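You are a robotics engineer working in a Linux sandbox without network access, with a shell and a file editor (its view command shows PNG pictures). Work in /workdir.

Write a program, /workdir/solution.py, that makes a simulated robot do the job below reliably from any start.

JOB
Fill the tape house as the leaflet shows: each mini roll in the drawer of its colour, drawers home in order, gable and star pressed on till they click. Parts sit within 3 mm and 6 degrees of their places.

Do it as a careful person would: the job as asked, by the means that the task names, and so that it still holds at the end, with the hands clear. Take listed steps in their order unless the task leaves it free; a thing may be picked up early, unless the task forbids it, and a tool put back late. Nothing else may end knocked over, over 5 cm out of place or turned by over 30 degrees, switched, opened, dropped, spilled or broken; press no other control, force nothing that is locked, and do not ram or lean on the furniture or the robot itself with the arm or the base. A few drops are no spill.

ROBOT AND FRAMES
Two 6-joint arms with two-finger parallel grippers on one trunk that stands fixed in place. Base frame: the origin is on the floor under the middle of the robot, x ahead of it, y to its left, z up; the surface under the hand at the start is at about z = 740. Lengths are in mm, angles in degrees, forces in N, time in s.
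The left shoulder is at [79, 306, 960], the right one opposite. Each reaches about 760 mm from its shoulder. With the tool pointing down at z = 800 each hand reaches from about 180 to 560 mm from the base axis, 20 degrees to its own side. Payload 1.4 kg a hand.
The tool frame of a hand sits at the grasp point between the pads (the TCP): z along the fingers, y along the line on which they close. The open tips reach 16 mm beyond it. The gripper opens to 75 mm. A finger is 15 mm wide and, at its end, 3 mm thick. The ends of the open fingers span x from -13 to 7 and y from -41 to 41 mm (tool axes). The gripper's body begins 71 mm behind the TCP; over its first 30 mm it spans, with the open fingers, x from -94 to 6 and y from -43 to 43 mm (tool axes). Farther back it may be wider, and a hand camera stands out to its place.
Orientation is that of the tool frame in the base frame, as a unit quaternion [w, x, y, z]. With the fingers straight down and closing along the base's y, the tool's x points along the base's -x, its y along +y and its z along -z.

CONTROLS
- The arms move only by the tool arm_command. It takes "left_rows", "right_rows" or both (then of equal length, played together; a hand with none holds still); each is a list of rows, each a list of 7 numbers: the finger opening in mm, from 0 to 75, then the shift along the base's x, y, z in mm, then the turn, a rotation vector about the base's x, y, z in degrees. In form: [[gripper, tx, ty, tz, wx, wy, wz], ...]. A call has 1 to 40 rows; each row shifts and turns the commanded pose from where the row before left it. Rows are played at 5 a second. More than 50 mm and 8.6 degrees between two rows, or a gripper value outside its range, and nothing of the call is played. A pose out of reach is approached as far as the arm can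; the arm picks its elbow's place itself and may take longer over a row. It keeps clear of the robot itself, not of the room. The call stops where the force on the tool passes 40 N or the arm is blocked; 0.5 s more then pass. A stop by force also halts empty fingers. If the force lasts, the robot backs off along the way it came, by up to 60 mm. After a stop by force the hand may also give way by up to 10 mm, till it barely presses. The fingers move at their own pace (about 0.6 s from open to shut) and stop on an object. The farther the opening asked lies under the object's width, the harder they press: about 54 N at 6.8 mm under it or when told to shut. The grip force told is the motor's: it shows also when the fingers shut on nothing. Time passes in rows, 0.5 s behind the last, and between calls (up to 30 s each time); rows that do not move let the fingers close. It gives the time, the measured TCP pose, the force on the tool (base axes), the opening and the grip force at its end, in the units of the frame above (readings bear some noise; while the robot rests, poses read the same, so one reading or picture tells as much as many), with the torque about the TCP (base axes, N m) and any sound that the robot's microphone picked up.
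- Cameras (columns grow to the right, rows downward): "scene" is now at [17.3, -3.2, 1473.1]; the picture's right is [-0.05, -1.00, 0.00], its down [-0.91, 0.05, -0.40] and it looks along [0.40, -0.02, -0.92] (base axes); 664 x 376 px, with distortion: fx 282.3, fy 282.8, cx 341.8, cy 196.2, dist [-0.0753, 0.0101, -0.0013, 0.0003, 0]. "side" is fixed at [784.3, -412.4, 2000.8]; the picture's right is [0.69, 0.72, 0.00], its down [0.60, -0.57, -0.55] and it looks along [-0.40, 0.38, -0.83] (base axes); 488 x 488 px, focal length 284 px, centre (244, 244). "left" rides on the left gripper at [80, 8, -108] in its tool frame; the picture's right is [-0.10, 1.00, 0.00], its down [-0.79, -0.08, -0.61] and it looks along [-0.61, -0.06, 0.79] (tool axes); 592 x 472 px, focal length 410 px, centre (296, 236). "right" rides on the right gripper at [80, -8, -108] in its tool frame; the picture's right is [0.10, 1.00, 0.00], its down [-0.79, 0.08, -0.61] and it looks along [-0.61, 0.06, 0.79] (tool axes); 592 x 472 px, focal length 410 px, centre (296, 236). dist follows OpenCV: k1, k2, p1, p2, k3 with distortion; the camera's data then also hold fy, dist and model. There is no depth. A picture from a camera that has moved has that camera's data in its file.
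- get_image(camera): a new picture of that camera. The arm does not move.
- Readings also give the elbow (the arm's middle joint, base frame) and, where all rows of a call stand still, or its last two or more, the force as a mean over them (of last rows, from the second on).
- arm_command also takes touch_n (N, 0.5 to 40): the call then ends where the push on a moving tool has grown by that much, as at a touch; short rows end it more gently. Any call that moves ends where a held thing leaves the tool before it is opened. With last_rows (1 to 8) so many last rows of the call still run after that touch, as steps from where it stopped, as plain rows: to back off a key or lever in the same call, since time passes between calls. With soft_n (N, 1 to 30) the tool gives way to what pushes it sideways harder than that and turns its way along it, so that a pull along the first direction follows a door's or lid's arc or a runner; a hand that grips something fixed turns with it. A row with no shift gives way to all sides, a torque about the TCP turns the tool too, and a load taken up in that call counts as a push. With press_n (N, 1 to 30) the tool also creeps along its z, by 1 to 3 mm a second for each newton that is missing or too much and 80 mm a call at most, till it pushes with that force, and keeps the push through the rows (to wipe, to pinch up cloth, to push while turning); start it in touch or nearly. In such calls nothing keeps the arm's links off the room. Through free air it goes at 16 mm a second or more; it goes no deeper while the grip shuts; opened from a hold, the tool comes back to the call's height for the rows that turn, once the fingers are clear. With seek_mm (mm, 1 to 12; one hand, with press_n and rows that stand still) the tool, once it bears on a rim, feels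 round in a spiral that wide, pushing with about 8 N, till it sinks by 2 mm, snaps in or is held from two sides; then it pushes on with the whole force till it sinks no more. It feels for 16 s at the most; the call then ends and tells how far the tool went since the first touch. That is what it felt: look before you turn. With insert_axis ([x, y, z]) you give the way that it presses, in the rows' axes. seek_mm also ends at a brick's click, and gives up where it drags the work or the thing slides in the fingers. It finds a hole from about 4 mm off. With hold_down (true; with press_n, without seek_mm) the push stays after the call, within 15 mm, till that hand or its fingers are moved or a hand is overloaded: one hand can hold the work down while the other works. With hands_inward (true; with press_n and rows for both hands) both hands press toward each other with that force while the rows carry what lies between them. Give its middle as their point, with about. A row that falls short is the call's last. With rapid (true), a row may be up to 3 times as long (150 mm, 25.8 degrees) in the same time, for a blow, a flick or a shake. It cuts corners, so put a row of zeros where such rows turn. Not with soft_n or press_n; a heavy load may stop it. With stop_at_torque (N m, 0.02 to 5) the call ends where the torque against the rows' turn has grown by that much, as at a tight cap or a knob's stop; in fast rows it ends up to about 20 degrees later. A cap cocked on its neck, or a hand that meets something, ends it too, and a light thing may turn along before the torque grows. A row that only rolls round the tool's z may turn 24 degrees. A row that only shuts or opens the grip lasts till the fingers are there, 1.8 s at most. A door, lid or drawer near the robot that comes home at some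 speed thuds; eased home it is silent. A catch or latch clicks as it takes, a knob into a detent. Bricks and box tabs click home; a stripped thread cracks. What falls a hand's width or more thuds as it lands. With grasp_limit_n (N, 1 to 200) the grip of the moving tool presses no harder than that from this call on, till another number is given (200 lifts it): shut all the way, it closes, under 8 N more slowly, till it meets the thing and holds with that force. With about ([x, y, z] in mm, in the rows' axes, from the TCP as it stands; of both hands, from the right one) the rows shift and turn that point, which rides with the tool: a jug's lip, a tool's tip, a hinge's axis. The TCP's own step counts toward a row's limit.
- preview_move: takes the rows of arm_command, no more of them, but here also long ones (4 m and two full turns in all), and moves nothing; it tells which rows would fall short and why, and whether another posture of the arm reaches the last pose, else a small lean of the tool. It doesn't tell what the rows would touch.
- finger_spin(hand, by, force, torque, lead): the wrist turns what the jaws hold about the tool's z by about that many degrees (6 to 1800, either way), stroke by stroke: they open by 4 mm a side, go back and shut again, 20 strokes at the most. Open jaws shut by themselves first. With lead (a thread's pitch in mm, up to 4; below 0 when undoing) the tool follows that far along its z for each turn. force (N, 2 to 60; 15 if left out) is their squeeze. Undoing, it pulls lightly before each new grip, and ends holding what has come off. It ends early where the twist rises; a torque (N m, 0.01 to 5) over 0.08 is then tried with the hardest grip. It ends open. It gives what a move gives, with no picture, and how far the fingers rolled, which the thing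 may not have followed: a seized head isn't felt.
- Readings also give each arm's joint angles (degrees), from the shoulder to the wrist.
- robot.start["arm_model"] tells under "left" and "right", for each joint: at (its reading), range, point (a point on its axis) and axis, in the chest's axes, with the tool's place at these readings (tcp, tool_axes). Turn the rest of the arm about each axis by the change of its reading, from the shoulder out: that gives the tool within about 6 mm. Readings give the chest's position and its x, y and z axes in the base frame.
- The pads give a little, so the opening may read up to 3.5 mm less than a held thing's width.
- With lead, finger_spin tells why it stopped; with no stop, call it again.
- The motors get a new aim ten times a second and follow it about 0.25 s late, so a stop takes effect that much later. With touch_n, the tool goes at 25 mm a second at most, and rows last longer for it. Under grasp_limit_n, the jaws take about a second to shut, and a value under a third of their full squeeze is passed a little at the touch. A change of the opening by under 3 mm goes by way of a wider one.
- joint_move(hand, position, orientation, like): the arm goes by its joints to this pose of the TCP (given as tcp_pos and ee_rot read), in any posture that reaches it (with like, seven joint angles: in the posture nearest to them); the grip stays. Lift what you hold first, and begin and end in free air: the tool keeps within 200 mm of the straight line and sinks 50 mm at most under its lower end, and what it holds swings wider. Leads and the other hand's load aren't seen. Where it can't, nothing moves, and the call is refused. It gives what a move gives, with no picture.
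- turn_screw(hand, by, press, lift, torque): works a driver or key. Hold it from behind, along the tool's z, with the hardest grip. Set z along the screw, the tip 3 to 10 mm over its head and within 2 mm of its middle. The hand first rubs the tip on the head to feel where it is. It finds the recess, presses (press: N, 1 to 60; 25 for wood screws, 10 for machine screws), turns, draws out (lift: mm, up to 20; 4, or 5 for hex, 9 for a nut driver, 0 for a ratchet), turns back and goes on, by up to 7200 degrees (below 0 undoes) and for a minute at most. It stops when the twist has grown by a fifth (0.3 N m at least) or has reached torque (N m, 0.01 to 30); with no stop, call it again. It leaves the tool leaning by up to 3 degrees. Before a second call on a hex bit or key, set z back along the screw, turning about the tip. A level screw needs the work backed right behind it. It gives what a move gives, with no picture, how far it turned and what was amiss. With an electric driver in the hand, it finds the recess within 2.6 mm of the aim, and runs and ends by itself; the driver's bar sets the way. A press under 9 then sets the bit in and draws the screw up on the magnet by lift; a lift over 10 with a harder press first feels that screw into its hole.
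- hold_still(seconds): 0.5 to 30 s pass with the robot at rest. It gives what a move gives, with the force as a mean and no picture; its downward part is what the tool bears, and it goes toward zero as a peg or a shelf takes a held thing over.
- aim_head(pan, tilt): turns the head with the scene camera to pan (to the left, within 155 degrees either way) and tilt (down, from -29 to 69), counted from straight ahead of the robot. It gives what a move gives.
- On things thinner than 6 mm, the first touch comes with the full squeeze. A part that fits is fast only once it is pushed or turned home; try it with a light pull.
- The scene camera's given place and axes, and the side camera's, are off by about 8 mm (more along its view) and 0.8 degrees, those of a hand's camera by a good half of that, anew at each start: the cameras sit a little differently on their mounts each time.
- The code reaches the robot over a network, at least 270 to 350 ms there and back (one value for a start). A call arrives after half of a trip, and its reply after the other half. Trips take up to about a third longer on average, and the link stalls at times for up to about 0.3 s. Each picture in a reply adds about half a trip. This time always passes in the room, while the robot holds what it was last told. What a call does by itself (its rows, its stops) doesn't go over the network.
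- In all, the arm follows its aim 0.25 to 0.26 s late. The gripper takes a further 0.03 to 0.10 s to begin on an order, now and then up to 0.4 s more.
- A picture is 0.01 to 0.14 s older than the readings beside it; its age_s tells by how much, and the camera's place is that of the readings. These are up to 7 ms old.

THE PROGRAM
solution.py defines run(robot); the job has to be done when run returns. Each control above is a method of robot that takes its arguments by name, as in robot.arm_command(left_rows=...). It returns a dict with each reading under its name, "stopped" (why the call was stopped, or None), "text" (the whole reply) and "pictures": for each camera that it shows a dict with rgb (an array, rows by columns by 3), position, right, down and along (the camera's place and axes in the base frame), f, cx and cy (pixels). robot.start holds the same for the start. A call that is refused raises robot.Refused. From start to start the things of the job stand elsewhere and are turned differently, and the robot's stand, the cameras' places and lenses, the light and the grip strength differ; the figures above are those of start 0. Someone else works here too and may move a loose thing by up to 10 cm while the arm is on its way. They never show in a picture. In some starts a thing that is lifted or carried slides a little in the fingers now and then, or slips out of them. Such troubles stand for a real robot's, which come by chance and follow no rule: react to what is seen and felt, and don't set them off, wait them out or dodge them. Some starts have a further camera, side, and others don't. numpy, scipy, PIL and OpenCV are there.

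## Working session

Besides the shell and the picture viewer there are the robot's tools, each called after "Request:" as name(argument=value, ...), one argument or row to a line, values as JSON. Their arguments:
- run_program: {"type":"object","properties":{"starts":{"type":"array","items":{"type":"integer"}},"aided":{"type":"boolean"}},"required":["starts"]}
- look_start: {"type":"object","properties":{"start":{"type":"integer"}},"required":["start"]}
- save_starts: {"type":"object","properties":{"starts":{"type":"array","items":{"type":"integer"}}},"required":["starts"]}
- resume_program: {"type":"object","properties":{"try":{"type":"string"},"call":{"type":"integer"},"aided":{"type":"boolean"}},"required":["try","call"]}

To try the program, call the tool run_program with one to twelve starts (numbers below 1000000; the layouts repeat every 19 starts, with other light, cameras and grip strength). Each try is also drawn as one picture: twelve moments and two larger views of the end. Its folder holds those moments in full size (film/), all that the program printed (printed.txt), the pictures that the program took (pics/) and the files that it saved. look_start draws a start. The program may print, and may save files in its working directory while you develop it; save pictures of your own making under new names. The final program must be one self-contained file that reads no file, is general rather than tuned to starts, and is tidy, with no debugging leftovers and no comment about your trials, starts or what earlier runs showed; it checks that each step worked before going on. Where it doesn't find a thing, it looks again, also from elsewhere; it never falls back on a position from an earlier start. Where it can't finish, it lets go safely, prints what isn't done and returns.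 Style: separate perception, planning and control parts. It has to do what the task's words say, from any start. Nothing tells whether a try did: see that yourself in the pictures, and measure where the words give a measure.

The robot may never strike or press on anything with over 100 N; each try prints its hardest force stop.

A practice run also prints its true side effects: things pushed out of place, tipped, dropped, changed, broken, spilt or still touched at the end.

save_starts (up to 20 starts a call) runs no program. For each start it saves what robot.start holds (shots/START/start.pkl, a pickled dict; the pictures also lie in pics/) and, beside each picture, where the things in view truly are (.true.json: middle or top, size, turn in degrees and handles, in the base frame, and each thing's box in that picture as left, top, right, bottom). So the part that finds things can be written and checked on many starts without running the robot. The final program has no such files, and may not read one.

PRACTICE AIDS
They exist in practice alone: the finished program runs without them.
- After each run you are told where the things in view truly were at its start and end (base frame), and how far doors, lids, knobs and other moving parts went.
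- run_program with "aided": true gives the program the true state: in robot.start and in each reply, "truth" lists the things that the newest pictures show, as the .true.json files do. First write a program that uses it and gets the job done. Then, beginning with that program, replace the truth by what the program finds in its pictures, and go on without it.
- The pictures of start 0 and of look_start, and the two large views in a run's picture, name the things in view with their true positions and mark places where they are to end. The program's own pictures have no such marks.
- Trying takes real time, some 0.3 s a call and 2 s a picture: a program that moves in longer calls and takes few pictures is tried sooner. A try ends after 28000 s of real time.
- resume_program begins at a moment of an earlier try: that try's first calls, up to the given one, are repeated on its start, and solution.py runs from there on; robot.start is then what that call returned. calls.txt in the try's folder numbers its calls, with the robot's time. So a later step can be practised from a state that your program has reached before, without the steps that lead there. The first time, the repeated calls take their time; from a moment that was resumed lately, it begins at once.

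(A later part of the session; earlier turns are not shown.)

```bash
cd /workdir/dev
cat > m1.py <<'E'
import mock,pickle,numpy as np
np.set_printoptions(precision=0,suppress=True,linewidth=200)
for L in range(19):
    T,F,rims=pickle.load(open(mock.source(L),'rb'))
    d={n:P for n,P,*_ in T}
    f=lambda *ns:[ '%4.0f %4.0f %4.0f'%(d[n][0,3],d[n][1,3],np.degrees(np.arctan2(d[n][1,0],d[n][0,0]))) for n in ns if n in d]
    print(L,'holder',f('holder',"gable's rest"),'block',f('block',"star's block"),'house',f('house'),'leaf',f('leaflet'))
E
python3 m1.py; ls; cat top.py | head -40
```

```text
0 holder [' 667  203    2'] block [' 642 -317  168'] house [' 427 -157  -82'] leaf [' 737  -62   -2']
1 holder [' 631  245   -2'] block [' 557 -329  157'] house [' 492  -51   -1'] leaf [' 722  -99   -1']
2 holder [' 655  200   -1'] block [' 632 -294   27'] house [' 453  -87   -1'] leaf [' 708  -72    0']
3 holder [' 618  304    4'] block [' 590 -187   29'] house [' 439  -16   91'] leaf [' 735  -84   -0']
4 holder [' 667  266   -2'] block [' 658 -284   -2'] house [' 633  -65 -180'] leaf [' 723  -49    1']
5 holder [' 659  250    0'] block [' 722 -311  165'] house [' 511  -49    6'] leaf [' 728  -11   -4']
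6 holder [' 748  411  -24'] block [' 612  -57    4'] house [' 481   77  117'] leaf [' 774   59    1']
7 holder [' 669  114    1'] block [' 527 -328   -4'] house [' 494 -158    6'] leaf [' 738 -147    2']
8 holder [' 635  266    1'] block [' 533 -301   25'] house [' 435  -40 -118'] leaf [' 706  -18   -4']
9 holder [' 646  257   -3'] block [' 547 -203    7'] house [' 431  -33  -88'] leaf [' 738  -54    1']
10 holder [' 694  371    0'] block [' 706 -223    8'] house [' 416   13 -173'] leaf [' 757   45    2']
11 holder [' 661  213   -0'] block [' 665 -272   30'] house [' 520  -98    2'] leaf [' 726 -113    1']
12 holder [' 647  275    6'] block [' 622 -341    5'] house [' 516  -23    2'] leaf [' 723    0   -1']
13 holder [' 616  382    3'] block [' 673  -82   29'] house [' 609   54 -175'] leaf [' 735   55   -1']
14 holder [' 644  253   -0'] block [' 535 -353  150'] house [' 487  -46   -0'] leaf [' 695   -0   -0']
15 holder [' 622  283  -12'] block [' 564 -348   16'] house [' 406  -10 -151'] leaf [' 725  -55   -2']
16 holder [' 596  412    2'] block [' 571 -127   -2'] house [' 470   38   -0'] leaf [' 706   16   -0']
17 holder [' 635  301    0'] block [' 590 -309  156'] house [' 486   83   -4'] leaf [' 713   -1    3']
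18 holder [' 702  273   27'] block [' 639 -273   10'] house [' 492  -98   22'] leaf [' 704 -111   -1']
a1.py
a10.py
a2.py
a3.py
a4.py
a5.py
a6.py
a7.py
a8.py
a9.py
b1.py
b2.py
ba1.pkl
ba2.pkl
ba3_-1.5.pkl
ba3_-1.pkl
ba3_-2.5.pkl
c1.py
c2.pkl
c2.py
c3.py
c4.py
c5.py
c6.pkl
c6.py
c7.py
cams.pkl
cmd.py
d1.py
d10.py
d2.pkl
d2.py
d3.py
d4.py
d5.py
d6.pkl
d6.py
d7.py
d8.py
d9.py
e
e1.py
e10.py
e11.py
e12.py
e13.py
e2.py
e3.py
e4.py
e5.py
e6.py
e7.py
e8.py
e9.py
ed.py
f1.py
f2.py
f3.py
f4.py
f5.py
f6.pkl
f6.py
f7.py
f8.py
g1.py
g2.pkl
g2.py
g2a.pkl
g3.py
g4.py
g5.py
g6.py
g7.py
grid.py
h1.py
h2.py
h3.py
h4.py
h5.py
h6.pkl
h6.py
h7.py
h8.py
inn.py
j1.pkl
j1.py
j2.py
j3.py
j4.py
j5.py
k1.py
k2.py
k3.py
k4.py
k5.py
k6.py
k7.py
kin0.py
lay.py
lib.py
lib0.py
m1.py
mk.sh
mkx.sh
mock.py
mont.py
old
rec.py
replay.py
sg.py
sh1.py
shp0.py
src
t1.py
top.py
tops.py
tr.py
trk0.py
tx.py
x_base.py
# top view of a world: top(G,W,extra=[(shape,pose)],name)
import cv2,numpy as np
BGR=dict(red=(0,0,220),white=(230,230,230),green=(0,170,0),yellow=(0,220,220),blue=(220,90,0),orange=(0,130,255),purple=(150,0,130),pink=(200,150,255))
def top(G,W,extra=(),s=.62,title=''):
    im=np.full((int(720*s),int(1500*s),3),110,np.uint8);px=lambda P:np.int32(np.c_[750-P[:,1],900-P[:,0]]*s)
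    def dr(sh,T,c,t):
        for C in sh.bulk.corners: 
            h=cv2.convexHull(px(G['carry'](T,C)));cv2.fillConvexPoly(im,h,c) if t<0 else cv2.polylines(im,[h],True,c,1)
    for t in W.things: dr(t.shape,t.pose,BGR.get(t.colour,(120,170,200) if not t.bearer else (90,60,20)),-1)
    for t in W.of(G['HOUSE']): cv2.line(im,*map(tuple,px(G['carry'](t.pose,[(0,-110,0),(0,110,0)]))),(0,0,0),2)
    for a in W.arms:
        for r in(485,615,690): cv2.circle(im,tuple(px(a.chain.shoulder[None])[0]),int(r*s),(140,140,140),1)
        for sh,T in G['hand_parts'](a.pose,a.opening): dr(sh,T,(0,0,0),1)
    for sh,T in extra: dr(sh,T,(255,255,0),1)
    cv2.putText(im,title,(5,15),0,.5,(255,255,255));return im
```

```bash
cd /workdir/dev; cat cmd.py lib.py; cat ed.py; grep -l press_n e*.py; ls ../runs | tr '\n' ' '
```

```text
# cmd.py run n : commanded poses (summed rows) at call n
import sys,pickle,numpy as np
from scipy.spatial.transform import Rotation as R
np.set_printoptions(precision=1,suppress=True,linewidth=200)
f=open(sys.argv[1]+'/log.pkl','rb');L=[]
while True:
    try:L.append(pickle.load(f))
    except EOFError:break
for n in map(int,sys.argv[2:]):
    name,kw,d=L[n];h='left' if 'left_rows' in kw else 'right'
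    p=[x[2] for x in L[:n] if h+'_tcp_pos' in x[2]][-1];P=np.array(p[h+'_tcp_pos']);Q=R.from_quat(np.roll(p[h+'_ee_rot'],-1))
    print(n,h,{k:v for k,v in kw.items() if 'rows' not in k},'from',P,Q.as_matrix()[:,2]*100,p[h+'_joint angles'])
    for k,r in enumerate(kw[h+'_rows']):
        P=P+r[1:4];Q=R.from_rotvec(r[4:],degrees=True)*Q
        if k%3==0 or k==len(kw[h+'_rows'])-1: print('  ',k,np.array(r),P,Q.as_matrix()[:,2]*100)
    print('  end',d[h+'_tcp_pos'],R.from_quat(np.roll(d[h+'_ee_rot'],-1)).as_matrix()[:,2]*100,d[h+'_joint angles'],d['text'].split('\n')[-1][:200])
import pickle,sys,time,glob,os
os.environ['OPENBLAS_NUM_THREADS']='1'
for f in sorted(glob.glob('/workdir/dev/src/*.py')): exec(compile(open(f).read(),f,'exec'))
np.set_printoptions(precision=1,suppress=True,linewidth=200)
def quat(q): return Rotation.from_quat(list(q[1:])+[q[0]]).as_matrix()
KIND={'little drawer':DRAWER,'mini roll':ROLL,'plywood house':HOUSE,'gable':GABLE,'star':STAR}
NAME={DRAWER:'drawer',ROLL:'roll',HOUSE:'house',GABLE:'gable',STAR:'star',HOLDER:'holder',BLOCK:'block',FULL_HOLDER:'fholder',FULL_BLOCK:'fblock',LEAFLET:'leaflet'}
def tpose(t):
    T=upright(t['centre'][0],t['centre'][1],740,t['yaw']+90.)
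    return T@shift({'little drawer':6,'plywood house':-41.7}.get(t['name'],0))
def load(run):
    out=[];cams=pickle.load(open(run+'/cam.pkl','rb')) if os.path.exists(run+'/cam.pkl') else None
    for k,d,a in pickle.load(open(run+'/log.pkl','rb')):
        if k!='look': continue
        h=a['cam'];p=Picture(d['pictures'][h]);st=a['state'];p.hand=h;p.q=np.delete(st[h+'_joint angles'],2);p.w=max(0,st[h+'_gripper_width']);p.truth=d.get('truth');p.st=st
        p.tool=pose(st[h+'_tcp_pos'],quat(st[h+'_ee_rot']));p.cam=cams[len(out)] if cams else None
        out.append(p)
    return out
def draw(pic,items,sc=2,crop=None,screens=()):
    im=cv2.resize(pic.rgb[...,::-1],None,fx=sc,fy=sc,interpolation=cv2.INTER_CUBIC)
    for sh,T in items:
        P=carry(T,sh.points);P=P[pic.sees(P,[*screens,*items])]
        for u in pic.pixels(P): cv2.circle(im,tuple(np.rint((u+.5)*sc-.5).astype(int)),1 if sc>2 else 0,(255,0,255),-1)
    if crop: im=im[int(crop[2]*sc):int(crop[3]*sc),int(crop[0]*sc):int(crop[1]*sc)]
    return im[::-1,::-1].copy()
def tile(ims,cols,name='/workdir/v/a.png'):
    H=max(i.shape[0] for i in ims);W=max(i.shape[1] for i in ims)
    ims=[cv2.copyMakeBorder(i,0,H-i.shape[0],0,W-i.shape[1],0) for i in ims]
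    while len(ims)%cols: ims.append(ims[0]*0)
    cv2.imwrite(name,np.vstack([np.hstack(ims[j:j+cols]) for j in range(0,len(ims),cols)]))
def sub(p,*pairs):
    p='/workdir/dev/src/'+[f for f in __import__('os').listdir('/workdir/dev/src') if f.startswith(p)][0];s=open(p).read()
    for a,b in zip(pairs[::2],pairs[1::2]):
        assert s.count(a)==1,(p,a,s.count(a)); s=s.replace(a,b)
    open(p,'w').write(s)
def cut(p,a,b,new=''):
    p='/workdir/dev/src/'+[f for f in __import__('os').listdir('/workdir/dev/src') if f.startswith(p)][0];s=open(p).read()
    assert s.count(a)==1,(a,s.count(a));i=s.index(a);j=s.index(b,i+1) if b else len(s)
    open(p,'w').write(s[:i]+new+s[j:])
e7.py
002_start2 003_start2 004_start0 004_start1 004_start3 004_start4 004_start6 004_start7 005_start10 005_start2 005_start3 006_start10 006_start13 007_start1 007_start6 008_start13 008_start2 008_start6 009_start0 009_start1 009_start2 009_start3 009_start4 009_start5 009_start6 009_start7 009_start8 009_start9 010_start10 010_start11 010_start12 010_start14 010_start15 010_start16 010_start17 010_start18 011_start0 011_start12 011_start16 011_start18 012_start12 012_start14 012_start16 012_start18 013_start0 013_start10 013_start3 013_start7 014_start13 014_start17 014_start3 014_start7 015_start0 015_start14 015_start16 015_start18 016_start0 017_start0 017_start14 017_start16 017_start18 018_start0 018_start11 018_start14 018_start18 
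```

```bash
cd /workdir/dev; cat > m2.py <<'E'
from lib import *
np.set_printoptions(precision=3,suppress=True,linewidth=200)
def logs(run):
    f=open(run+'/log.pkl','rb');L=[]
    while True:
        try:L.append(pickle.load(f))
        except EOFError:return L
if __name__=='__main__':
  X=[];Y=[]
  for run in('018_start18','018_start14','018_start0'):
    L=logs('../runs/'+run)
    for h in('left','right'):
        C=Chain(1 if h=='left' else -1,[0,0,960.]);d=L[0][2];T=pose(d[h+'_tcp_pos'],quat(d[h+'_ee_rot']));prev=None
        for name,kw,d in L[1:]:
            if h+'_rows' not in kw: continue
            for r in kw[h+'_rows']: T=pose(T[:3,3]+r[1:4],Rotation.from_rotvec(r[4:],degrees=True).as_matrix()@T[:3,:3])
            if d['stopped'] or 'out of reach' in d['text']: break
            q=C.sharpen(np.delete(d[h+'_joint angles'],2),d[h+'_tcp_pos']);fr=C.frames(q)
            J=step_map(pose(-fr[-1][:3,3]))@C.twists(fr)
            tau=np.degrees(J[:3].T)@np.array(d[h+'_ft_force'])/1000+J[3:].T@np.array(d[h+'_wrist_torque'])
            e=C.solve(T)-q
            if prev is not None and np.abs(q-prev[2]).max()<8: X.append(e-prev[0]);Y.append(tau-prev[1])
            prev=e,tau,q
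  X,Y=np.array(X),np.array(Y);print(len(X))
  for j in range(6):
    k=X[:,j]@Y[:,j]/(X[:,j]@X[:,j]);print(j+1,'Nm/deg %.3f Nm/rad %.1f resid %.3f sd %.3f'%(k,np.degrees(k),(Y[:,j]-k*X[:,j]).std(),X[:,j].std()))
  for run in('008_start13',):
    for n,(name,kw,d) in enumerate(logs('../runs/'+run)):
        if 'press_n' in kw: print(n,{k:v for k,v in kw.items() if 'rows' not in k});print(d['text']);print(d.keys());break
E
python3 m2.py
```

```text
560
1 Nm/deg -0.728 Nm/rad -41.7 resid 0.537 sd 0.364
2 Nm/deg -0.490 Nm/rad -28.1 resid 0.828 sd 1.032
3 Nm/deg -1.152 Nm/rad -66.0 resid 0.973 sd 0.684
4 Nm/deg 0.051 Nm/rad 2.9 resid 0.894 sd 0.766
5 Nm/deg -0.131 Nm/rad -7.5 resid 0.241 sd 0.569
6 Nm/deg -0.093 Nm/rad -5.3 resid 0.148 sd 0.485
```

```bash
cd /workdir/dev; cat > m3.py <<'E'
from m2 import *
import re
for run in sorted(glob.glob('../runs/01[01]_*')+glob.glob('../runs/009*')):
    if not os.path.exists(run+'/log.pkl'): continue
    L=logs(run);ns=[n for n,x in enumerate(L) if isinstance(x[1],dict) and 'press_n' in x[1]]
    if ns:
        print(run,ns);n=ns[0];print({k:v for k,v in L[n][1].items() if 'rows' not in k});print(L[n][2]['text'][:1500]);print(L[n][2].keys());break
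X=[];Y=[]
for run in('018_start18','018_start14','018_start0'):
    L=logs('../runs/'+run)
    for h in('left','right'):
        C=Chain(1 if h=='left' else -1,[0,0,960.]);d=L[0][2];T=pose(d[h+'_tcp_pos'],quat(d[h+'_ee_rot']));prev=None
        for name,kw,d in L[1:]:
            if h+'_rows' not in kw: continue
            for r in kw[h+'_rows']: T=pose(T[:3,3]+r[1:4],Rotation.from_rotvec(r[4:],degrees=True).as_matrix()@T[:3,:3])
            if d['stopped'] or 'out of reach' in d['text']: break
            q=C.sharpen(np.delete(d[h+'_joint angles'],2),d[h+'_tcp_pos']);fr=C.frames(q)
            J=step_map(pose(-fr[-1][:3,3]))@C.twists(fr)
            tau=np.degrees(J[:3].T)@np.array(d[h+'_ft_force'])/1000+J[3:].T@np.array(d[h+'_wrist_torque'])
            e=C.solve(T)-q
            if prev is not None and np.abs(q-prev[2]).max()<8: X.append(e-prev[0]);Y.append(tau-prev[1])
            prev=e,tau,q
X,Y=np.array(X),np.array(Y)
for j in range(6):
    m=np.abs(X[:,j])>.5;print(j+1,m.sum(),np.percentile(np.degrees(-Y[m,j]/X[m,j]),[10,25,50,75,90]))
E
python3 m3.py
```

```text
../runs/009_start0 [72, 73]
{'press_n': 6, 'insert_axis': [0, 0, -1]}
t: 130.1
left_tcp_pos: [637.8, 202.4, 769.7]
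left_ee_rot: [0.306, -0.041, 0.951, 0.009]
left_ft_force: [-3.7, -0.3, 7.0]
left_mean force: [-2.61, -0.17, 5.34]
left_wrist_torque: [0.01, 0.1, 0.04]
left_gripper_width: 75.1
left_grip_force: 0.1
left_joint angles: [11.1, 61.2, 0.0, 64.8, 19.3, 98.7, 13.3]
left_elbow: [306.9, 253.0, 1089.6]
right_tcp_pos: [226.6, -332.4, 1004.5]
right_ee_rot: [-0.028, 0.118, 0.993, 0.005]
right_ft_force: [1.7, 0.3, 0.5]
right_mean force: [1.29, 0.32, 0.45]
right_wrist_torque: [-0.05, -0.05, -0.05]
right_gripper_width: 74.3
right_grip_force: 0.0
right_joint angles: [-11.8, -9.5, 0.0, 108.4, 84.4, 89.7, 1.7]
right_elbow: [38.1, -300.1, 1220.4]
left joints allow a turn about the tool's z of: [130.0, -100.0]
chest position: [-0.0, 0.1, 960.1]
chest axes: [[1.0, 0.0, 0.0002], [0.0, 1.0, 0.0], [-0.0002, 0.0, 1.0]]
head pan, tilt: [-2.9, 66.3]
dict_keys(['stopped', 'text', 't', 'left_tcp_pos', 'left_ee_rot', 'left_ft_force', 'left_mean force', 'left_wrist_torque', 'left_gripper_width', 'left_grip_force', 'left_joint angles', 'left_elbow', 'right_tcp_pos', 'right_ee_rot', 'right_ft_force', 'right_mean force', 'right_wrist_torque', 'right_gripper_width', 'right_grip_force', 'right_joint angles', 'right_elbow', "left joints allow a turn about the tool's z of", 'chest position', 'chest axes', 'head pan, tilt', 'truth', 'pictures'])
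1 97 [-6.589  8.143 42.458 68.107 85.086]
2 196 [-9.975 11.663 33.165 55.221 71.334]
3 215 [-17.091  18.513  65.054  99.943 127.977]
4 259 [-69.209 -35.398  -5.343  16.786  46.898]
5 169 [-21.297  -8.597   2.507  13.721  25.163]
6 167 [-4.524  1.715  5.884 12.34  21.052]
```

```bash
cd /workdir/dev; cat > m3.py <<'E'
from m2 import *
np.set_printoptions(precision=2,suppress=True,linewidth=200)
n=0
for run in sorted(glob.glob('../runs/0*')):
  if not os.path.exists(run+'/log.pkl'): continue
  try: L=logs(run);L[0][2]['left_tcp_pos']
  except Exception: continue
  for h in('left','right'):
        C=Chain(1 if h=='left' else -1,[0,0,960.]);d=L[0][2];T=pose(d[h+'_tcp_pos'],quat(d[h+'_ee_rot']))
        for i,(name,kw,d) in enumerate(L[1:]):
            if name=='joint_move': break
            if h+'_rows' not in kw: continue
            for r in kw[h+'_rows']: T=pose(T[:3,3]+r[1:4],Rotation.from_rotvec(r[4:],degrees=True).as_matrix()@T[:3,:3])
            if d['stopped'] or 'out of reach' in d['text'] or 'press_n' in kw: break
            q=C.sharpen(np.delete(d[h+'_joint angles'],2),d[h+'_tcp_pos']);fr=C.frames(q)
            J=step_map(pose(-fr[-1][:3,3]))@C.twists(fr)
            tau=np.degrees(J[:3].T)@np.array(d[h+'_ft_force'])/1000+J[3:].T@np.array(d[h+'_wrist_torque'])
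            e=C.solve(T)-q
            if np.linalg.norm(T[:3,3]-fr[-1][:3,3])>17 and n<30: n+=1;print(run[8:],i+1,'F',d[h+'_ft_force'],'dx',T[:3,3]-fr[-1][:3,3],'e',e,'tau',tau)
E
python3 m3.py; grep -n -B8 -A10 press_n e7.py | head -60
```

```text
007_start6 23 F [6.6, 4.2, 3.1] dx [-14.2  -14.83  -0.01] e [-2.27 -0.5   0.39  1.01  3.07  1.26] tau [ 2.26 -0.74 -1.84 -1.13 -0.62 -0.1 ]
008_start6 74 F [-0.1, 0.1, -7.9] dx [ 3.53 -0.89 27.91] e [-0.18 -3.01 -1.15  1.6  -0.44 -0.38] tau [-0.05  3.27  1.58 -0.4   0.17  0.02]
009_start0 63 F [-5.8, -0.3, 7.8] dx [-11.35   4.98 -32.62] e [-0.44  2.81  1.27 -1.38 -0.59 -0.11] tau [ 0.68 -3.34 -0.82  0.45  0.05 -0.03]
009_start0 71 F [4.8, -1.9, 3.2] dx [ -5.79   7.21 -15.9 ] e [-0.48  1.3   0.67 -0.36  0.33 -0.22] tau [ 0.56 -2.63 -2.54 -1.31 -0.06  0.08]
009_start1 31 F [-6.4, 0.7, 9.1] dx [-12.31   1.56 -31.32] e [ 0.12  3.05  0.89 -1.06  0.33 -0.62] tau [ 0.02 -3.65 -0.71  0.42 -0.07 -0.01]
009_start1 32 F [5.5, 1.0, 0.6] dx [-20.37  -0.04 -13.95] e [ 0.29 -0.07  1.59  2.8   0.38  0.67] tau [-0.75 -1.36 -2.14 -1.24  0.21 -0.14]
009_start2 29 F [-2.9, 0.4, 7.2] dx [-12.63   5.87 -32.01] e [-0.36  2.61  1.55 -1.27  0.    0.38] tau [ 0.07 -3.41 -1.38 -0.02  0.22 -0.14]
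009_start2 37 F [-3.5, 0.2, 4.4] dx [ -6.4    3.65 -15.5 ] e [-0.23  1.21  0.79 -0.43  0.14  0.41] tau [ 0.2  -1.79 -0.32  0.36  0.09 -0.05]
009_start3 29 F [-5.5, -0.5, 8.8] dx [-13.72  -0.99 -30.91] e [ 0.13  2.95  0.94 -0.65  0.1   0.46] tau [ 0.31 -3.56 -0.85  0.21 -0.07  0.04]
009_start3 37 F [3.7, -0.4, 4.1] dx [ -8.29   4.38 -14.27] e [-0.3   1.06  0.86 -0.15  0.46 -0.11] tau [ 0.26 -2.73 -2.55 -1.17 -0.16  0.04]
009_start4 34 F [-5.0, -0.5, 8.0] dx [-11.07   0.62 -32.18] e [-0.18  2.98  1.06 -1.51 -0.42  0.46] tau [ 0.3  -3.46 -0.97  0.34  0.05  0.03]
009_start5 35 F [-7.5, -0.3, 6.0] dx [ -8.11   3.77 -25.52] e [-0.31  2.55  0.25 -0.54 -0.01  0.13] tau [ 0.58 -2.03  0.34  0.91 -0.09 -0.05]
009_start5 36 F [7.0, -0.2, 0.7] dx [-19.54  -0.54 -13.08] e [ 0.22 -0.2   1.68  2.66 -0.    0.48] tau [-0.25 -1.73 -2.62 -1.58  0.08  0.  ]
009_start5 43 F [2.7, 0.0, 3.2] dx [ -7.11  -0.12 -15.85] e [ 0.15  1.04  1.27 -0.95  0.28  0.12] tau [-0.12 -2.23 -1.85 -0.84 -0.01  0.02]
009_start7 52 F [-5.8, 2.0, 7.3] dx [-10.41   3.04 -33.79] e [ 0.04  2.1   2.78 -2.65 -0.05  0.35] tau [ 0.   -3.16 -0.83  0.67  0.16 -0.14]
009_start8 38 F [-2.2, -0.7, 6.9] dx [-13.17   4.08 -30.91] e [-0.25  2.57  1.33 -0.87  0.15 -0.28] tau [ 0.45 -3.33 -1.51 -0.23 -0.14  0.09]
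009_start9 34 F [-2.3, 0.6, 8.0] dx [-14.95   0.77 -31.11] e [ 0.18  2.73  0.94 -0.09  0.34 -0.53] tau [-0.2  -3.9  -1.82 -0.34 -0.06  0.03]
011_start16 45 F [5.5, 2.9, 2.0] dx [-23.2   -6.57  -2.72] e [ 0.25 -0.45  1.36  4.68 -0.46  0.42] tau [-0.01 -1.26 -1.99 -1.93 -0.02  0.19]
013_start0 111 F [-0.5, 1.1, -1.3] dx [ 4.46 -5.27 16.03] e [ 0.27 -1.7   0.11 -0.33 -0.2   0.04] tau [-0.46  0.82  0.61  0.23  0.21 -0.02]
013_start10 57 F [0.0, 1.2, -2.3] dx [ 4.96  2.26 16.26] e [-0.07 -1.35 -0.86  0.91 -0.19 -0.05] tau [ 0.56  1.12  0.54  0.07 -0.06  0.02]
013_start3 75 F [0.4, -0.7, -2.1] dx [ 6.8   1.94 17.08] e [ 0.29 -1.79 -0.13  0.02  0.43  0.31] tau [-0.38  0.96  0.42 -0.04  0.04  0.03]
014_start3 33 F [-0.1, -0.5, -2.7] dx [ 5.13 -1.61 18.07] e [ 0.08 -1.55 -0.39  0.27  0.24 -0.1 ] tau [ 0.32  1.56  0.88  0.21 -0.09  0.02]
014_start3 49 F [2.0, -0.4, 1.8] dx [ -5.08  -2.26 -16.96] e [ 0.17  1.62 -0.47  0.31 -0.3   0.37] tau [ 0.02 -1.54 -1.15 -0.61  0.05 -0.12]
014_start7 37 F [-3.8, 1.9, -2.3] dx [ 6.79 -3.86 16.91] e [-0.24 -2.07  0.36 -0.64 -0.21 -0.32] tau [ 0.44  1.91  1.8   0.99 -0.11  0.02]
015_start0 121 F [0.3, 0.6, -2.1] dx [ 6.96 -2.68 16.54] e [-0.18 -1.59 -0.6   0.21 -0.37 -0.25] tau [ 0.35  0.97  0.45 -0.06 -0.06  0.01]
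015_start16 61 F [-3.7, 0.8, 11.0] dx [  0.09   6.18 -20.23] e [-0.46  2.71  0.74 -2.57  0.58 -0.18] tau [ 0.65 -4.27 -1.79 -0.09 -0.03 -0.04]
015_start16 63 F [-3.6, 1.0, 10.3] dx [ -0.33   5.67 -21.09] e [-0.43  2.85  0.73 -2.57  0.59  0.62] tau [ 0.6  -4.08 -1.7  -0.15 -0.05 -0.06]
015_start16 65 F [-4.0, 0.0, 8.8] dx [ -2.94   8.06 -20.5 ] e [-0.55  2.72  0.61 -1.47  0.4   0.42] tau [ 1.05 -3.35 -1.26  0.02 -0.04 -0.11]
015_start16 66 F [-2.3, 1.7, 8.0] dx [ -6.16   2.98 -18.86] e [-0.04  2.49  0.58 -1.33 -0.41  0.23] tau [ 0.01 -3.24 -1.35 -0.18  0.03 -0.03]
015_start18 205 F [-3.3, 3.3, -0.3] dx [ 5.29 -3.53 18.73] e [-0.1  -1.57 -0.38  0.17 -0.01 -0.19] tau [ 1.21  0.96  1.26  0.91 -0.3   0.13]
21-        else: note('blocked');return
22-        arm.travel(shift(-10,0,25)@H.pose@seat,grip=75);arm.look();arm.straight(shift(z=6)@H.pose@seat);arm.look();P=H.pose;G=P@seat
23-        note(mode,tilt,way,to_step(P),'F0',arm.force)
24-        if mode=='over':
25-            arm.straight(shift(z=-18)@G,speed=30);note('F',arm.force,to_step(inverse(G)@arm.pose))
26-            arm.follow(between(shift(z=-18)@G,shift(-way,0,-18)@G,6),30);note('F',arm.force,(arm.pose-G)[:3,3])
27-        else:
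28-            arm.straight(G,speed=30)
29:            r=arm.play([arm.aim]*5,press_n=6,insert_axis=[0,0,-1]);note(r['text'],(arm.pose-G)[:3,3])
30:            r=arm.follow(between(G,shift(-way)@G,6),30,press_n=6,insert_axis=[0,0,-1]);note(r['text'],(arm.pose-G)[:3,3])
31-        H.put_on_table(shift(-way)@P,sliding(5,3));arm.straight(shift(-way-10,0,30)@G);note('up',(arm.pose-shift(-way-10,0,30)@G)[:3,3]);arm.look(FULL_HOLDER)
32-        H=W.of(HOLDER)[0];gb=W.of(GABLE)[0];note('moved',to_step(H.pose)-to_step(P),H.missed)Traceback (most recent call last):
  File "/workdir/dev/m3.py", line 15, in <module>
    q=C.sharpen(np.delete(d[h+'_joint angles'],2),d[h+'_tcp_pos']);fr=C.frames(q)
                          ~^^^^^^^^^^^^^^^^^^^
KeyError: 'left_joint angles'
```

```bash
cd /workdir/dev; ./e <<'E'
# shapes: pegs and tab
sub('20','''    return Shape([board], 6.3, lines=marks)''','''    pegs = [prism(circle(3.5, 6, (0, y)), 2, (-PEG, 0)) for y in (-60, 60)]
    return Shape([board], 6.3, lines=marks, bulk=[board, *pegs])''',
'''    return Shape([*rays, box((-6, 6), (-6.5, 6.5), (0, 33))], 2.7, paint=box((-6, 6), (-6, 0, 6), (28, 33, 38)))''',
'''    stem, tab = box((-6, 6), (-6.5, 6.5), (0, 33)), box((-2.3, 2.3), (-4.9, 4.9), (-PEG, 0))
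    return Shape([*rays, stem], 2.7, bulk=[*rays, stem, tab])''',
'''STAR_IN_BLOCK = shift(z=18.0)
''','''STAR_IN_BLOCK = shift(z=18.0)
PEG = 10.0  # The length of the gable's pegs and of the star's tab.
''')
sub('50','''        sizes = {thing: view.coverage(thing) for thing in self.things}
''','''        sizes = {thing: view.coverage(thing) * (0.3 if thing.shape in SMALL and thing.root.shape is HOUSE else 1)
                 for thing in self.things}
''','''        if sighting.share < 0.18 and len(sighting.shown) < 70:''','''        if sighting.share < 0.18 and len(sighting.shown) < (30 if thing.bearer else 70):''')
sub('30','''    OFFSETS, FLEX,''','''    shape = PALM
    OFFSETS, FLEX,''')
cut('64','# Stages of a drawer','# The hollows','''# Stages of a drawer's way into its cubby: depth, slant (1 is the full one), and room from the wall and the floor.
BEFORE_CUBBY, POISED, NOSED_IN = (-18.0, 1.0, 4.5, 4.5), (-5.0, 1.0, 4.5, 4.0), (5.0, 1.0, 4.5, 4.0)
GLIDES = (((9.0, 0.85, -2.0, -1.0), (16.0, 0.35, -1.0, -0.5)), ((22.0, 0.1, 0.0, 0.0), (30.0, 0.0, 0.75, 0.5)))
ENTRY_YAW, ENTRY_PITCH = 8.5, 14.0
# A roll is set down a little behind its drawer's middle, as it lags when the drawer is pushed home.
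ROLL_AIM = shift(1.5)
''')
cut('64','def entering','def strain','''def entering(cubby, side, depth, slant, wall, floor):
    """A drawer's pose in the house's frame, with its nose up and turned away from the wall on one side."""
    mouth = cubby @ shift(-24.3, side * (24.75 - wall), floor)
    return mouth @ turn("z", -ENTRY_YAW * side * slant) @ turn("y", -ENTRY_PITCH * slant) @ shift(depth - 24, -24 * side)


''')
sub('64','''           *(Grasp(pinch((0, 0, 40.4), 10.0, yaw, tilt), 45.6, 40.0, tilt_cost(tilt) + 15)''','''           *(Grasp(pinch((0, 0, 40.4), 10.0, yaw, tilt), 45.6, 40.0, tilt_cost(tilt))''')
sub('66','''    return upright(0, 0, 29.5 - carry(grip, HOOK_POINTS)[:, 2].min(), yaw)''','''    return ROLL_AIM @ upright(0, 0, 29.5 - carry(grip, HOOK_POINTS)[:, 2].min(), yaw)''')
open('src/66_steps.py','a').write('''

def plan_centring(world, drawer, offset):
    """The arm and the pose in a drawer's frame for spreading the fingers in the core of a roll that lies off its aim."""
    yaws, tilts = grid(np.arange(0.0, 360.0, 15.0), (12.0, 20.0, 28.0))
    seats = np.array([ROLL_AIM @ dipped(pointing(yaw, tilt), 19.5, 7.0)[0] for yaw, tilt in zip(yaws, tilts)])
    costs = 10.0 * np.abs(np.c_[np.cos(np.radians(yaws)), np.sin(np.radians(yaws))] @ offset) + np.abs(tilts - 20)
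    options = []
    for arm in world.arms:
        space = Space(world, arm, ignore=world.family(drawer))
        totals = costs + landing_costs(space, drawer.pose @ seats, [Grasp(seat, 0.0, 20.0) for seat in seats])
        totals += np.abs(arm.solve(drawer.pose @ seats) - arm.joints).max(axis=1) / 5
        options.append((totals.min(), arm, seats[totals.argmin()]))
    cost, arm, seat = min(options, key=lambda option: option[0])
    return (arm, seat) if np.isfinite(cost) else None


def mounting_goals(part, bearer):
    """Where a gable or a star may sit on its bearer; the star may face either way."""
    return np.array([GABLE_SEAT] if part.shape is GABLE else [STAR_SEAT, STAR_SEAT @ turn("z", 180.0)])


def plan_mounting(world, part, bearer):
    goals = bearer.pose @ mounting_goals(part, bearer)
    return plan_carry(world, part, goals, np.zeros(len(goals)))


def plan_offering(world, part, bearer):
    """A slide of the stand after which its part is easier to take with a grasp that can also mount it."""
    stand, holds = part.bearer, []
    for arm, goal in itertools.product(world.arms, bearer.pose @ mounting_goals(part, bearer)):
        holds += [(arm, grasp._replace(seat=part.place @ grasp.seat, cost=cost))
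                  for cost, grasp in takeable(world, arm, goal, GRASPS[part.shape], [part])]

    def score(places):
        return awkwardness(places, holds) + displacement(stand.shape, places, stand.pose) / 20

    return plan_slide(world, stand, shoves(world, stand, stand.pose), score, 3.0) if holds else None


def out_of_place(places, home):
    """How far poses are from a home, as a share of what may pass."""
    return np.maximum(gap(places, home) / 28.0, np.abs(wrap(yaw_of(places) - yaw_of(home))) / 16.0)


def plan_return(world, stand, home):
    return plan_slide(world, stand, shoves(world, stand, home), lambda places: 40.0 * out_of_place(places, home), 6.0)


def plan_witness(world, arm, target, busy):
    """A tool pose from which an arm sees a target from its front, clear of another hand's poses; or None."""
    yaws, tilts, ways = grid(np.arange(-60.0, 61.0, 15.0), (10.0, 20.0, 30.0, 40.0), (190.0, 220.0, 260.0))
    spots = carry(arm.mount, np.c_[np.zeros(len(ways)), -0.27 * ways, ways])
    tools = target @ pointing(yaws, tilts) @ shift(*-spots.T)
    space = Space(world, arm)
    space.obstacles += [part for tool in busy for part in hand_parts(tool, MAX_OPENING)]
    costs = strain(arm, tools) + np.abs(yaws + 25.0 * arm.chain.side) / 2 + np.abs(tilts - 25) / 2 + ways / 4
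    costs[space.room(tools, MAX_OPENING) < 28] = np.inf
    return tools[costs.argmin()] if np.isfinite(costs).any() else None
''')
sub('66','def mounting_goals(part, bearer):','def mounting_seats(part):','goals = bearer.pose @ mounting_goals(part, bearer)\n','goals = bearer.pose @ mounting_seats(part)\n','bearer.pose @ mounting_goals(part, bearer)):','bearer.pose @ mounting_seats(part)):')
cut('64','''        tool = pointing(yaw, tilt, roll)
        points = carry(tool, HOOK_POINTS)''','HOOK_POINTS = np.vstack','''        for rank, depth in enumerate(depths):
            tool, size = dipped(pointing(yaw, tilt, roll), rim, depth)
            spare = radius - size
            if spare > 0.5:
                cost = tilt_cost(tilt) + abs(roll) / 8 + 5.0 * max(0.0, 3 - spare) + 10.0 * rank
                yield Grasp(inverse(thing.pose) @ outward @ shift(-max(0.0, spare - 2)) @ tool, 0.0, 20.0, cost), goals


def dipped(tool, rim, depth):
    """A turned tool with its shut fingers sunk below the middle of a rim, and the radius that they take up there."""
    points = carry(tool, HOOK_POINTS)
    sunk = points[points[:, 2] < points[:, 2].min() + depth]
    middle = (sunk.min(axis=0) + sunk.max(axis=0)) / 2
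    return pose((0, 0, rim - depth / 2) - middle) @ tool, np.linalg.norm((sunk - middle)[:, :2], axis=1).max()


''')
sub('70','''    SCATTER = np.array([0.09, 0.2, 0.3, 0.24, 0.14, 0.13])
''','''    SCATTER = np.array([0.09, 0.2, 0.3, 0.24, 0.14, 0.13])
    STIFFNESS = np.radians([80.0, 80.0, 80.0, 15.0, 10.0, 10.0])  # N m for each degree
''','''    def straight(self, *goals''','''    def press(self, tool, spot, force):
        """Bears down on a spot with the tool at a pose, and lets up. Each joint is aimed past it by what it gives."""
        joints = self.solve(tool)
        levers = -np.degrees(step_map(pose(-spot)) @ self.chain.twists(self.frames(joints)))[2] / 1000
        lead = force * levers / self.STIFFNESS + self.DRAG * np.tanh(levers / 0.03)
        self.aim_error.loosen(np.arange(6), floating(1.5, 0.5))
        return self.play(joints + np.outer((0.1, 0.25, 0.45, 0.65, 0.85, 1.0, 1.0, 1.0, 0.6, 0.2, 0.05), lead))

    def straight(self, *goals''')
cut('75','def watch','def reach','''def watch(arm, *things):
    """Takes a picture in which the things have to show, and a second one if they do not."""
    for _ in range(2):
        arm.look()
        unseen = [thing for thing in things if not arm.world.shows(thing)]
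        if not unseen:
            return
        for thing in unseen:
            thing.loosen(thing.play)
    unseen[0].missed += LOST
    raise Trouble(f"the {unseen[0]} does not show where it should")


def settle(arm, goal, things, tolerance, tries=3, lever=15.0, witness=None):
    """Looks and corrects till the tool is at a goal, which is a function of the estimate."""
    planned = goal()
    for left in range(tries, -1, -1):
        if witness:
            arm.look()
        watch(witness or arm, *things)
        if misfit(planned, goal()) > 25:
            raise Trouble(f"the {things[0]} has moved")
        spot = arm.load.place if arm.load else shift(z=10.0)
        miss = misfit(arm.pose @ spot, goal() @ spot, lever)
        if miss < tolerance or not left:
            return miss
        if miss > 6.0:
            arm.straight(goal(), speed=30.0)
        else:
            arm.nudge(goal(), spot[:3, 3], lever)


''')
sub('75','''    roll.put(drawer, ROLL_SEAT, sliding(2.0, 0.0) + floating(0.3, 0.3), sliding(2.0, 0.0))
    rise(arm, 16.0)
    watch(arm, drawer, roll)
''','''    roll.put(drawer, ROLL_AIM @ ROLL_SEAT, IN_DRAWER, IN_DRAWER)
    rise(arm, 16.0)
    watch(arm, drawer, roll)


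def off_aim(roll):
    return (roll.place - ROLL_AIM)[:2, 3]


def centre(arm, roll, seat):
    """Spreads the fingers in a roll's core, which draws it to where they are."""
    drawer = roll.bearer

    def tool(height):
        return shift(z=height) @ drawer.pose @ seat

    arm.travel(tool(18.0), grip=0.0)
    settle(arm, lambda: tool(18.0), [drawer], 2.0, lever=0.0)
    arm.straight(tool(0.0), speed=25.0)
    settle(arm, lambda: tool(0.0), [drawer], 1.1, lever=0.0)
    arm.set_grip(12.0)
    arm.set_grip(0.0)
    roll.put(drawer, ROLL_AIM @ ROLL_SEAT, IN_DRAWER, IN_DRAWER)
    drawer.loosen(sliding(0.5, 0.5))
    rise(arm, 24.0)
    watch(arm, drawer, roll)
''')
cut('75','    def corner(self):','    def feel','''    def corner(self):
        """The leading corner's depth in the cubby, and the room at the cubby's mouth from the wall and the floor."""
        place = inverse(self.house.pose @ self.cubby) @ self.drawer.pose
        corner = carry(place, (24, 24 * self.side, 0))
        depth = corner[0] + 24.3
        _, y, z = corner - depth * place[:3, 0]
        return depth, (24.75 - self.side * y, z - 0.3)

''')
cut('75','    def lodge(self):','    def run(self):','''    def lodge(self):
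        """Puts the corner in, and moves it to the wall before the floor, whose friction would hold it back."""
        depth, rooms = self.feel(NOSED_IN)
        for wall in (-2.0, -3.5, -5.0):
            if depth < 1.0 or min(rooms) < -1.8 or max(rooms) < 1.2:
                break
            depth, rooms = self.feel((NOSED_IN[0], 1.0, wall, 3.0), (NOSED_IN[0], 1.0, wall, wall / 2))
        return depth > 1.0 and min(rooms) > -1.8 and max(rooms) < 1.6

''')
sub('75','''IN_CUBBY = np.array([2.5, 0.5, 0.25, 0.2, 0.3, 1.0])
''','''IN_CUBBY = np.array([2.5, 0.5, 0.25, 0.2, 0.3, 1.0])
IN_DRAWER = np.array([2.3, 2.3, 0.3, 0.3, 0.3, 0.0])
''','''CHECKING_SEATS[arm.chain.side], speed=150.0)''','''CHECKING_SEATS[arm.chain.side], speed=150.0, grip=70.0)''')
open('src/75_skills.py','a').write('''

# =============================================================================
# Control: pressing on the gable and the star
# =============================================================================

class Fitting:
    """Sinks a held part's pegs into their holes while the other hand's camera looks on, and presses till it clicks."""

    def __init__(self, arm, bearer, seat):
        self.arm, self.part, self.bearer, self.seat = arm, arm.load, bearer, seat
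        self.witness = next(other for other in arm.world.arms if other is not arm)
        self.things = [bearer, self.part]
        self.lever = 60.0 if self.part.shape is GABLE else 10.0

    def tool(self, height):
        return self.bearer.pose @ shift(z=height) @ self.seat @ inverse(self.part.place)

    def height(self):
        return (inverse(self.bearer.pose @ self.seat) @ self.part.pose)[2, 3]

    def look(self):
        self.bearer.root.loosen(sliding(1.0, 0.5))
        self.part.loosen(self.part.play / 4)
        self.arm.look()
        watch(self.witness, *self.things)

    def run(self):
        arm = self.arm
        arm.travel(self.tool(PEG + 18.0))
        target = pose(carry(self.bearer.pose @ self.seat, (0, 0, 10)))
        view = plan_witness(arm.world, self.witness, target, [self.tool(0.0), arm.pose])
        self.witness.travel(required(view, f"watch the {self.part}"), grip=MAX_OPENING, alone=False)
        settle(arm, lambda: self.tool(PEG + 18.0), self.things, 5.0, witness=self.witness)
        for _ in range(4):
            arm.straight(self.tool(PEG + 3.0), speed=25.0)
            settle(arm, lambda: self.tool(PEG + 3.0), self.things, 1.3, tries=5, lever=self.lever, witness=self.witness)
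            reply = arm.straight(self.tool(-3.0), speed=15.0, touching=True)
            self.look()
            for force in (5.0, 10.0, 15.0, 20.0, 28.0):
                if clicked(reply) or self.height() > PEG - 3.0 and force > 5:
                    break
                reply = arm.press(self.tool(0.0), self.part.pose[:3, 3], force)
                self.look()
            if clicked(reply):
                return self.leave()
        raise Trouble(f"the {self.part} does not click home")

    def leave(self):
        arm, grasp = self.arm, self.arm.grasp
        release(arm, grasp.opening)
        self.part.put(self.bearer, self.seat, floating(0.5, 0.5), floating(1.0, 1.0))
        rise(arm, grasp.lift)
        watch(self.witness, *self.things)


def clicked(reply):
    return "click" in reply["text"]
''')
cut('85','def required','class Job','')
sub('70','class Arm(ArmModel):','''def required(plan, what):
    if plan is None:
        raise Trouble(f"there is no way to {what}")
    return plan


class Arm(ArmModel):''')
sub('85','''        self.homes = {self.house: WORK_PLACE, **{self.kit[shape]: self.kit[shape].pose for shape in (HOLDER, BLOCK)}}
''','''        self.homes = {self.house: WORK_PLACE}
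''','''        for blocker in move.blockers:
            self.clear(''','''        self.homes.setdefault(thing, thing.pose)
        for blocker in move.blockers:
            self.clear(''','''        home = self.homes[thing]
''','''        home = self.homes.get(thing, thing.pose)
''','''            self.fill(colour)
''','''            self.fill(colour)
            self.centre(colour)
''','''    def present(self, drawer):''','''    def centre(self, colour):
        roll, drawer = self.kit[ROLL, colour], self.kit[DRAWER, colour]
        for allowed in (1.5, 1.7, 1.9):
            if np.linalg.norm(off_aim(roll)) < allowed:
                return
            arm, seat = required(plan_centring(self.world, drawer, off_aim(roll)), f"centre the {roll}")
            centre(arm, roll, seat)

    def present(self, drawer):''','''    def recover(self):''','''    def mount(self, part, bearer):
        """Puts the gable or the star on its bearer."""
        world = self.world
        for _ in range(8):
            move = plan_mounting(world, part, bearer)
            if move and move.cost < 110:
                break
            offering = plan_offering(world, part, bearer)
            if offering is None:
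                break
            self.slide(part.bearer, offering)
        move = required(move, f"take the {part}")
        seat = inverse(bearer.pose) @ move.goal
        pick(move.arm, part, move.grasp, PEG + 12.0)
        Fitting(move.arm, bearer, seat).run()

    def put_back(self, stand):
        home = self.homes.get(stand, stand.pose)
        for _ in range(8):
            if out_of_place(stand.pose, home) < 1.0:
                return
            self.slide(stand, required(plan_return(self.world, stand, home), f"put the {stand} back"))
        raise Trouble(f"the {stand} does not go back to its place")

    def recover(self):''')
E
cat > e14.py <<'E'
def main(robot):
    trace('carry_out','slide','pick','set_down','drop_in','centre','Entry.run','push_home','clasp','release','Job.fill','Job.stow','find','lose','Job.make_way','Job.fetch','Job.bring_house','Job.mount','Job.put_back','Fitting.run')
    W=World();L,R=[Arm(robot,h,W) for h in('left','right')]
    J=Job(W);K=J.kit;dump(W,'world.pkl')
    if GATHER: J.persist(J.gather)
    J.persist(J.bring_house)
    for c in COLOURS[:NC]: J.persist(J.stow,c)
    J.persist(J.mount,K[GABLE],K[HOUSE]);J.persist(J.put_back,K[HOLDER])
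    J.persist(J.mount,K[STAR],K[GABLE]);J.persist(J.put_back,K[BLOCK])
NC=0
GATHER=0
TRIES=2
E
cat >> rec.py <<'E'
_press=Arm.press
def press(s,tool,spot,force):
    r=_press(s,tool,spot,force);note('   press',force,'F',s.force,'|'.join(l for l in r['text'].split('\n') if not l.startswith(('left','right','chest','head','t:'))));return r
Arm.press=press
_flook=Fitting.look
def flook(s):
    try: _flook(s)
    finally: note('   fit',to_step(inverse(s.bearer.pose@s.seat)@s.part.pose))
Fitting.look=flook
_off=off_aim
def off_aim(r):
    note('   off_aim',_off(r));return _off(r)
E
sed -i 's/g.Entry.lodge=lambda s:s.feel(g.NOSED_IN)/g.Entry.lodge=lambda s:s.feel(g.NOSED_IN);g.Arm.press=lambda *a:{"text":"click"}/' mock.py
time python3 mock.py e14.py 0 -v
```

```text
1 bring_house
2 carry_out white drawer Move(right c60 w48 tilt0 -> [ 300. -325.] yaw90 [])
2 pick right white drawer Grasp(w48 tilt0)
2 clasp right white drawer Grasp(w48 tilt0)
2 set_down right
2 release right 68.0
3 slide house Move(right c26 w56 tilt15 -> [440. -15.] yaw0 [])
3 clasp right house Grasp(w56 tilt15)
3 release right 75.0
4 carry_out yellow drawer Move(left c14 w48 tilt0 -> [500. 200.] yaw0 [])
4 pick left yellow drawer Grasp(w48 tilt0)
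4 clasp left yellow drawer Grasp(w48 tilt0)
4 set_down left
4 release left 68.0
5 slide house Move(left c1 w56 tilt15 -> [440.  20.] yaw0 [])
5 clasp left house Grasp(w56 tilt15)
5 release left 75.0
5 mount gable house
5 slide gable's rest Move(left c32 w0 tilt38 -> [613. 187.] yaw32 [])
6 pick left gable Grasp(w16 tilt30) 22.0
6 clasp left gable Grasp(w16 tilt30)
6 run
6 release left 36.0
6 put_back gable's rest
6 slide gable's rest Move(left c23 w0 tilt38 -> [667. 203.] yaw2 [])
6 mount star gable
6 pick right star Grasp(w46 tilt30) 22.0
7 clasp right star Grasp(w46 tilt30)
7 run
7 release right 65.6
7 put_back star's block
L0/0 cpu7 carry2 slide4 stow2 !!0  []
real	0m6.765s
user	0m6.565s
sys	0m0.148s
```

```bash
cd /workdir/dev; time python3 mock.py e14.py 2>&1 | cut -c1-220
```

```text
L0/0 cpu8 carry2 slide4 stow2 !!0  []
L1/0 cpu7 carry4 slide2 stow3 !!3 TROUBLE there is no way to watch the gable 
L2/0 cpu6 carry3 slide2 stow3 !!3 TROUBLE there is no way to watch the gable 
L3/0 cpu7 carry3 slide3 stow2 !!0  []
L4/0 cpu15 carry6 slide4 stow3 !!3 TROUBLE there is no way to watch the gable 
L5/0 cpu7 carry4 slide3 stow3 !!1  ['!! there is no way to watch the star']
L6/0 cpu10 carry4 slide5 stow1 !!3 TROUBLE there is no way to take the star 
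L7/0 cpu5 carry1 slide4 stow2 !!0  []
L8/0 cpu9 carry4 slide4 stow2 !!0  []
L9/0 cpu4 carry1 slide3 stow2 !!0  []
L10/0 cpu12 carry7 slide6 stow1 !!3 TROUBLE there is no way to put the gable's rest back 
L11/0 cpu5 carry2 slide3 stow3 !!1  ['!! there is no way to watch the star']
L12/0 cpu7 carry2 slide3 stow3 !!1  ['!! there is no way to watch the star']
L13/0 cpu10 carry4 slide3 stow3 !!3 TROUBLE there is no way to watch the gable 
L14/0 cpu6 carry3 slide3 stow2 !!0  []
L15/0 cpu9 carry3 slide4 stow2 !!0  []
L16/0 cpu3 carry0 slide3 stow2 !!0  []
L17/0 cpu6 carry2 slide2 stow3 !!3 TROUBLE there is no way to watch the gable 
L18/0 cpu6 carry2 slide3 stow3 !!1  ['!! there is no way to watch the star']
real	1m14.162s
user	2m21.100s
sys	0m0.896s
```

```bash
cd /workdir/dev; for L in 1 5 6 10; do python3 mock.py e14.py $L -v 2>&1 | sed -n '/mount gable/,$p' | grep -v "clasp\|release\|set_down" | head -22| cut -c1-150; done
```

```text
4 mount gable house
5 carry_out yellow drawer Move(left c35 w48 tilt0 -> [350. 325.] yaw0 [])
5 pick left yellow drawer Grasp(w48 tilt0)
6 slide gable's rest Move(left c27 w0 tilt30 -> [584. 236.] yaw23 [])
6 pick left gable Grasp(w16 tilt20) 22.0
6 run
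6 !! there is no way to watch the gable
7 mount gable house
7 pick left gable Grasp(w16 tilt20) 22.0
7 run
7 !! there is no way to watch the gable
7 mount gable house
7 pick left gable Grasp(w16 tilt20) 22.0
7 run
7 !! there is no way to watch the gable
L1/0 cpu7 carry4 slide2 stow3 !!3 TROUBLE there is no way to watch the gable 
4 mount gable house
5 slide gable's rest Move(left c31 w0 tilt38 -> [612. 240.] yaw25 [])
5 pick left gable Grasp(w16 tilt30) 22.0
5 run
5 put_back gable's rest
6 carry_out yellow drawer Move(left c56 w60 tilt0 -> [300. 350.] yaw0 [])
6 pick left yellow drawer Grasp(w60 tilt0)
7 slide gable's rest Move(left c23 w0 tilt38 -> [659. 250.] yaw0 [])
7 mount star gable
7 pick right star Grasp(w46 tilt48) 22.0
7 run
7 !! there is no way to watch the star
7 mount star gable
7 pick left star Grasp(w12 tilt30) 22.0
7 run
8 put_back star's block
L5/0 cpu7 carry4 slide3 stow3 !!1  ['!! there is no way to watch the star']
2 mount gable house
3 slide gable's rest Move(left c574 w0 tilt48 -> [690. 473.] yaw-69 [])
3 carry_out orange drawer Move(left c42 w48 tilt15 -> [475. 250.] yaw90 [])
3 pick left orange drawer Grasp(w48 tilt15)
4 slide gable's rest Move(left c62 w16 tilt48 -> [550. 363.] yaw-159 [])
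4 pick left gable Grasp(w16 tilt20) 22.0
4 run
4 put_back gable's rest
5 carry_out orange drawer Move(left c30 w48 tilt0 -> [425. 225.] yaw0 [])
5 pick left orange drawer Grasp(w48 tilt0)
5 carry_out yellow drawer Move(left c30 w48 tilt0 -> [325. 375.] yaw0 [])
5 pick left yellow drawer Grasp(w48 tilt0)
6 slide gable's rest Move(left c64 w60 tilt45 -> [718. 411.] yaw-39 [])
6 slide gable's rest Move(left c46 w0 tilt38 -> [741. 397.] yaw-24 [])
6 mount star gable
7 !! there is no way to take the star
7 mount star gable
7 !! there is no way to take the star
7 mount star gable
7 !! there is no way to take the star
L6/0 cpu7 carry4 slide5 stow1 !!3 TROUBLE there is no way to take the star 
5 mount gable house
6 carry_out green roll Move(left c57 w35 tilt30 -> [450. 325.] yaw0 [])
6 pick left green roll Grasp(w35 tilt30)
6 carry_out purple drawer Move(left c34 w48 tilt0 -> [350. 350.] yaw0 [])
6 pick left purple drawer Grasp(w48 tilt0)
7 carry_out white drawer Move(left c19 w48 tilt0 -> [375. 450.] yaw0 [])
7 pick left white drawer Grasp(w48 tilt0)
7 slide gable's rest Move(left c302 w0 tilt48 -> [595. 434.] yaw-65 [])
9 carry_out orange roll Move(left c38 w35 tilt15 -> [300. 500.] yaw0 [])
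9 pick left orange roll Grasp(w35 tilt15)
10 slide gable's rest Move(left c38 w16 tilt30 -> [525. 469.] yaw-155 [])
10 pick left gable Grasp(w16 tilt20) 22.0
10 run
10 put_back gable's rest
11 slide gable's rest Move(left c126 w60 tilt45 -> [664. 371.] yaw-45 [])
11 slide gable's rest Move(left c71 w0 tilt38 -> [713. 343.] yaw-15 [])
12 !! there is no way to put the gable's rest back
12 put_back gable's rest
12 !! there is no way to put the gable's rest back
12 put_back gable's rest
12 !! there is no way to put the gable's rest back
L10/0 cpu12 carry7 slide6 stow1 !!3 TROUBLE there is no way to put the gable's rest back 
```

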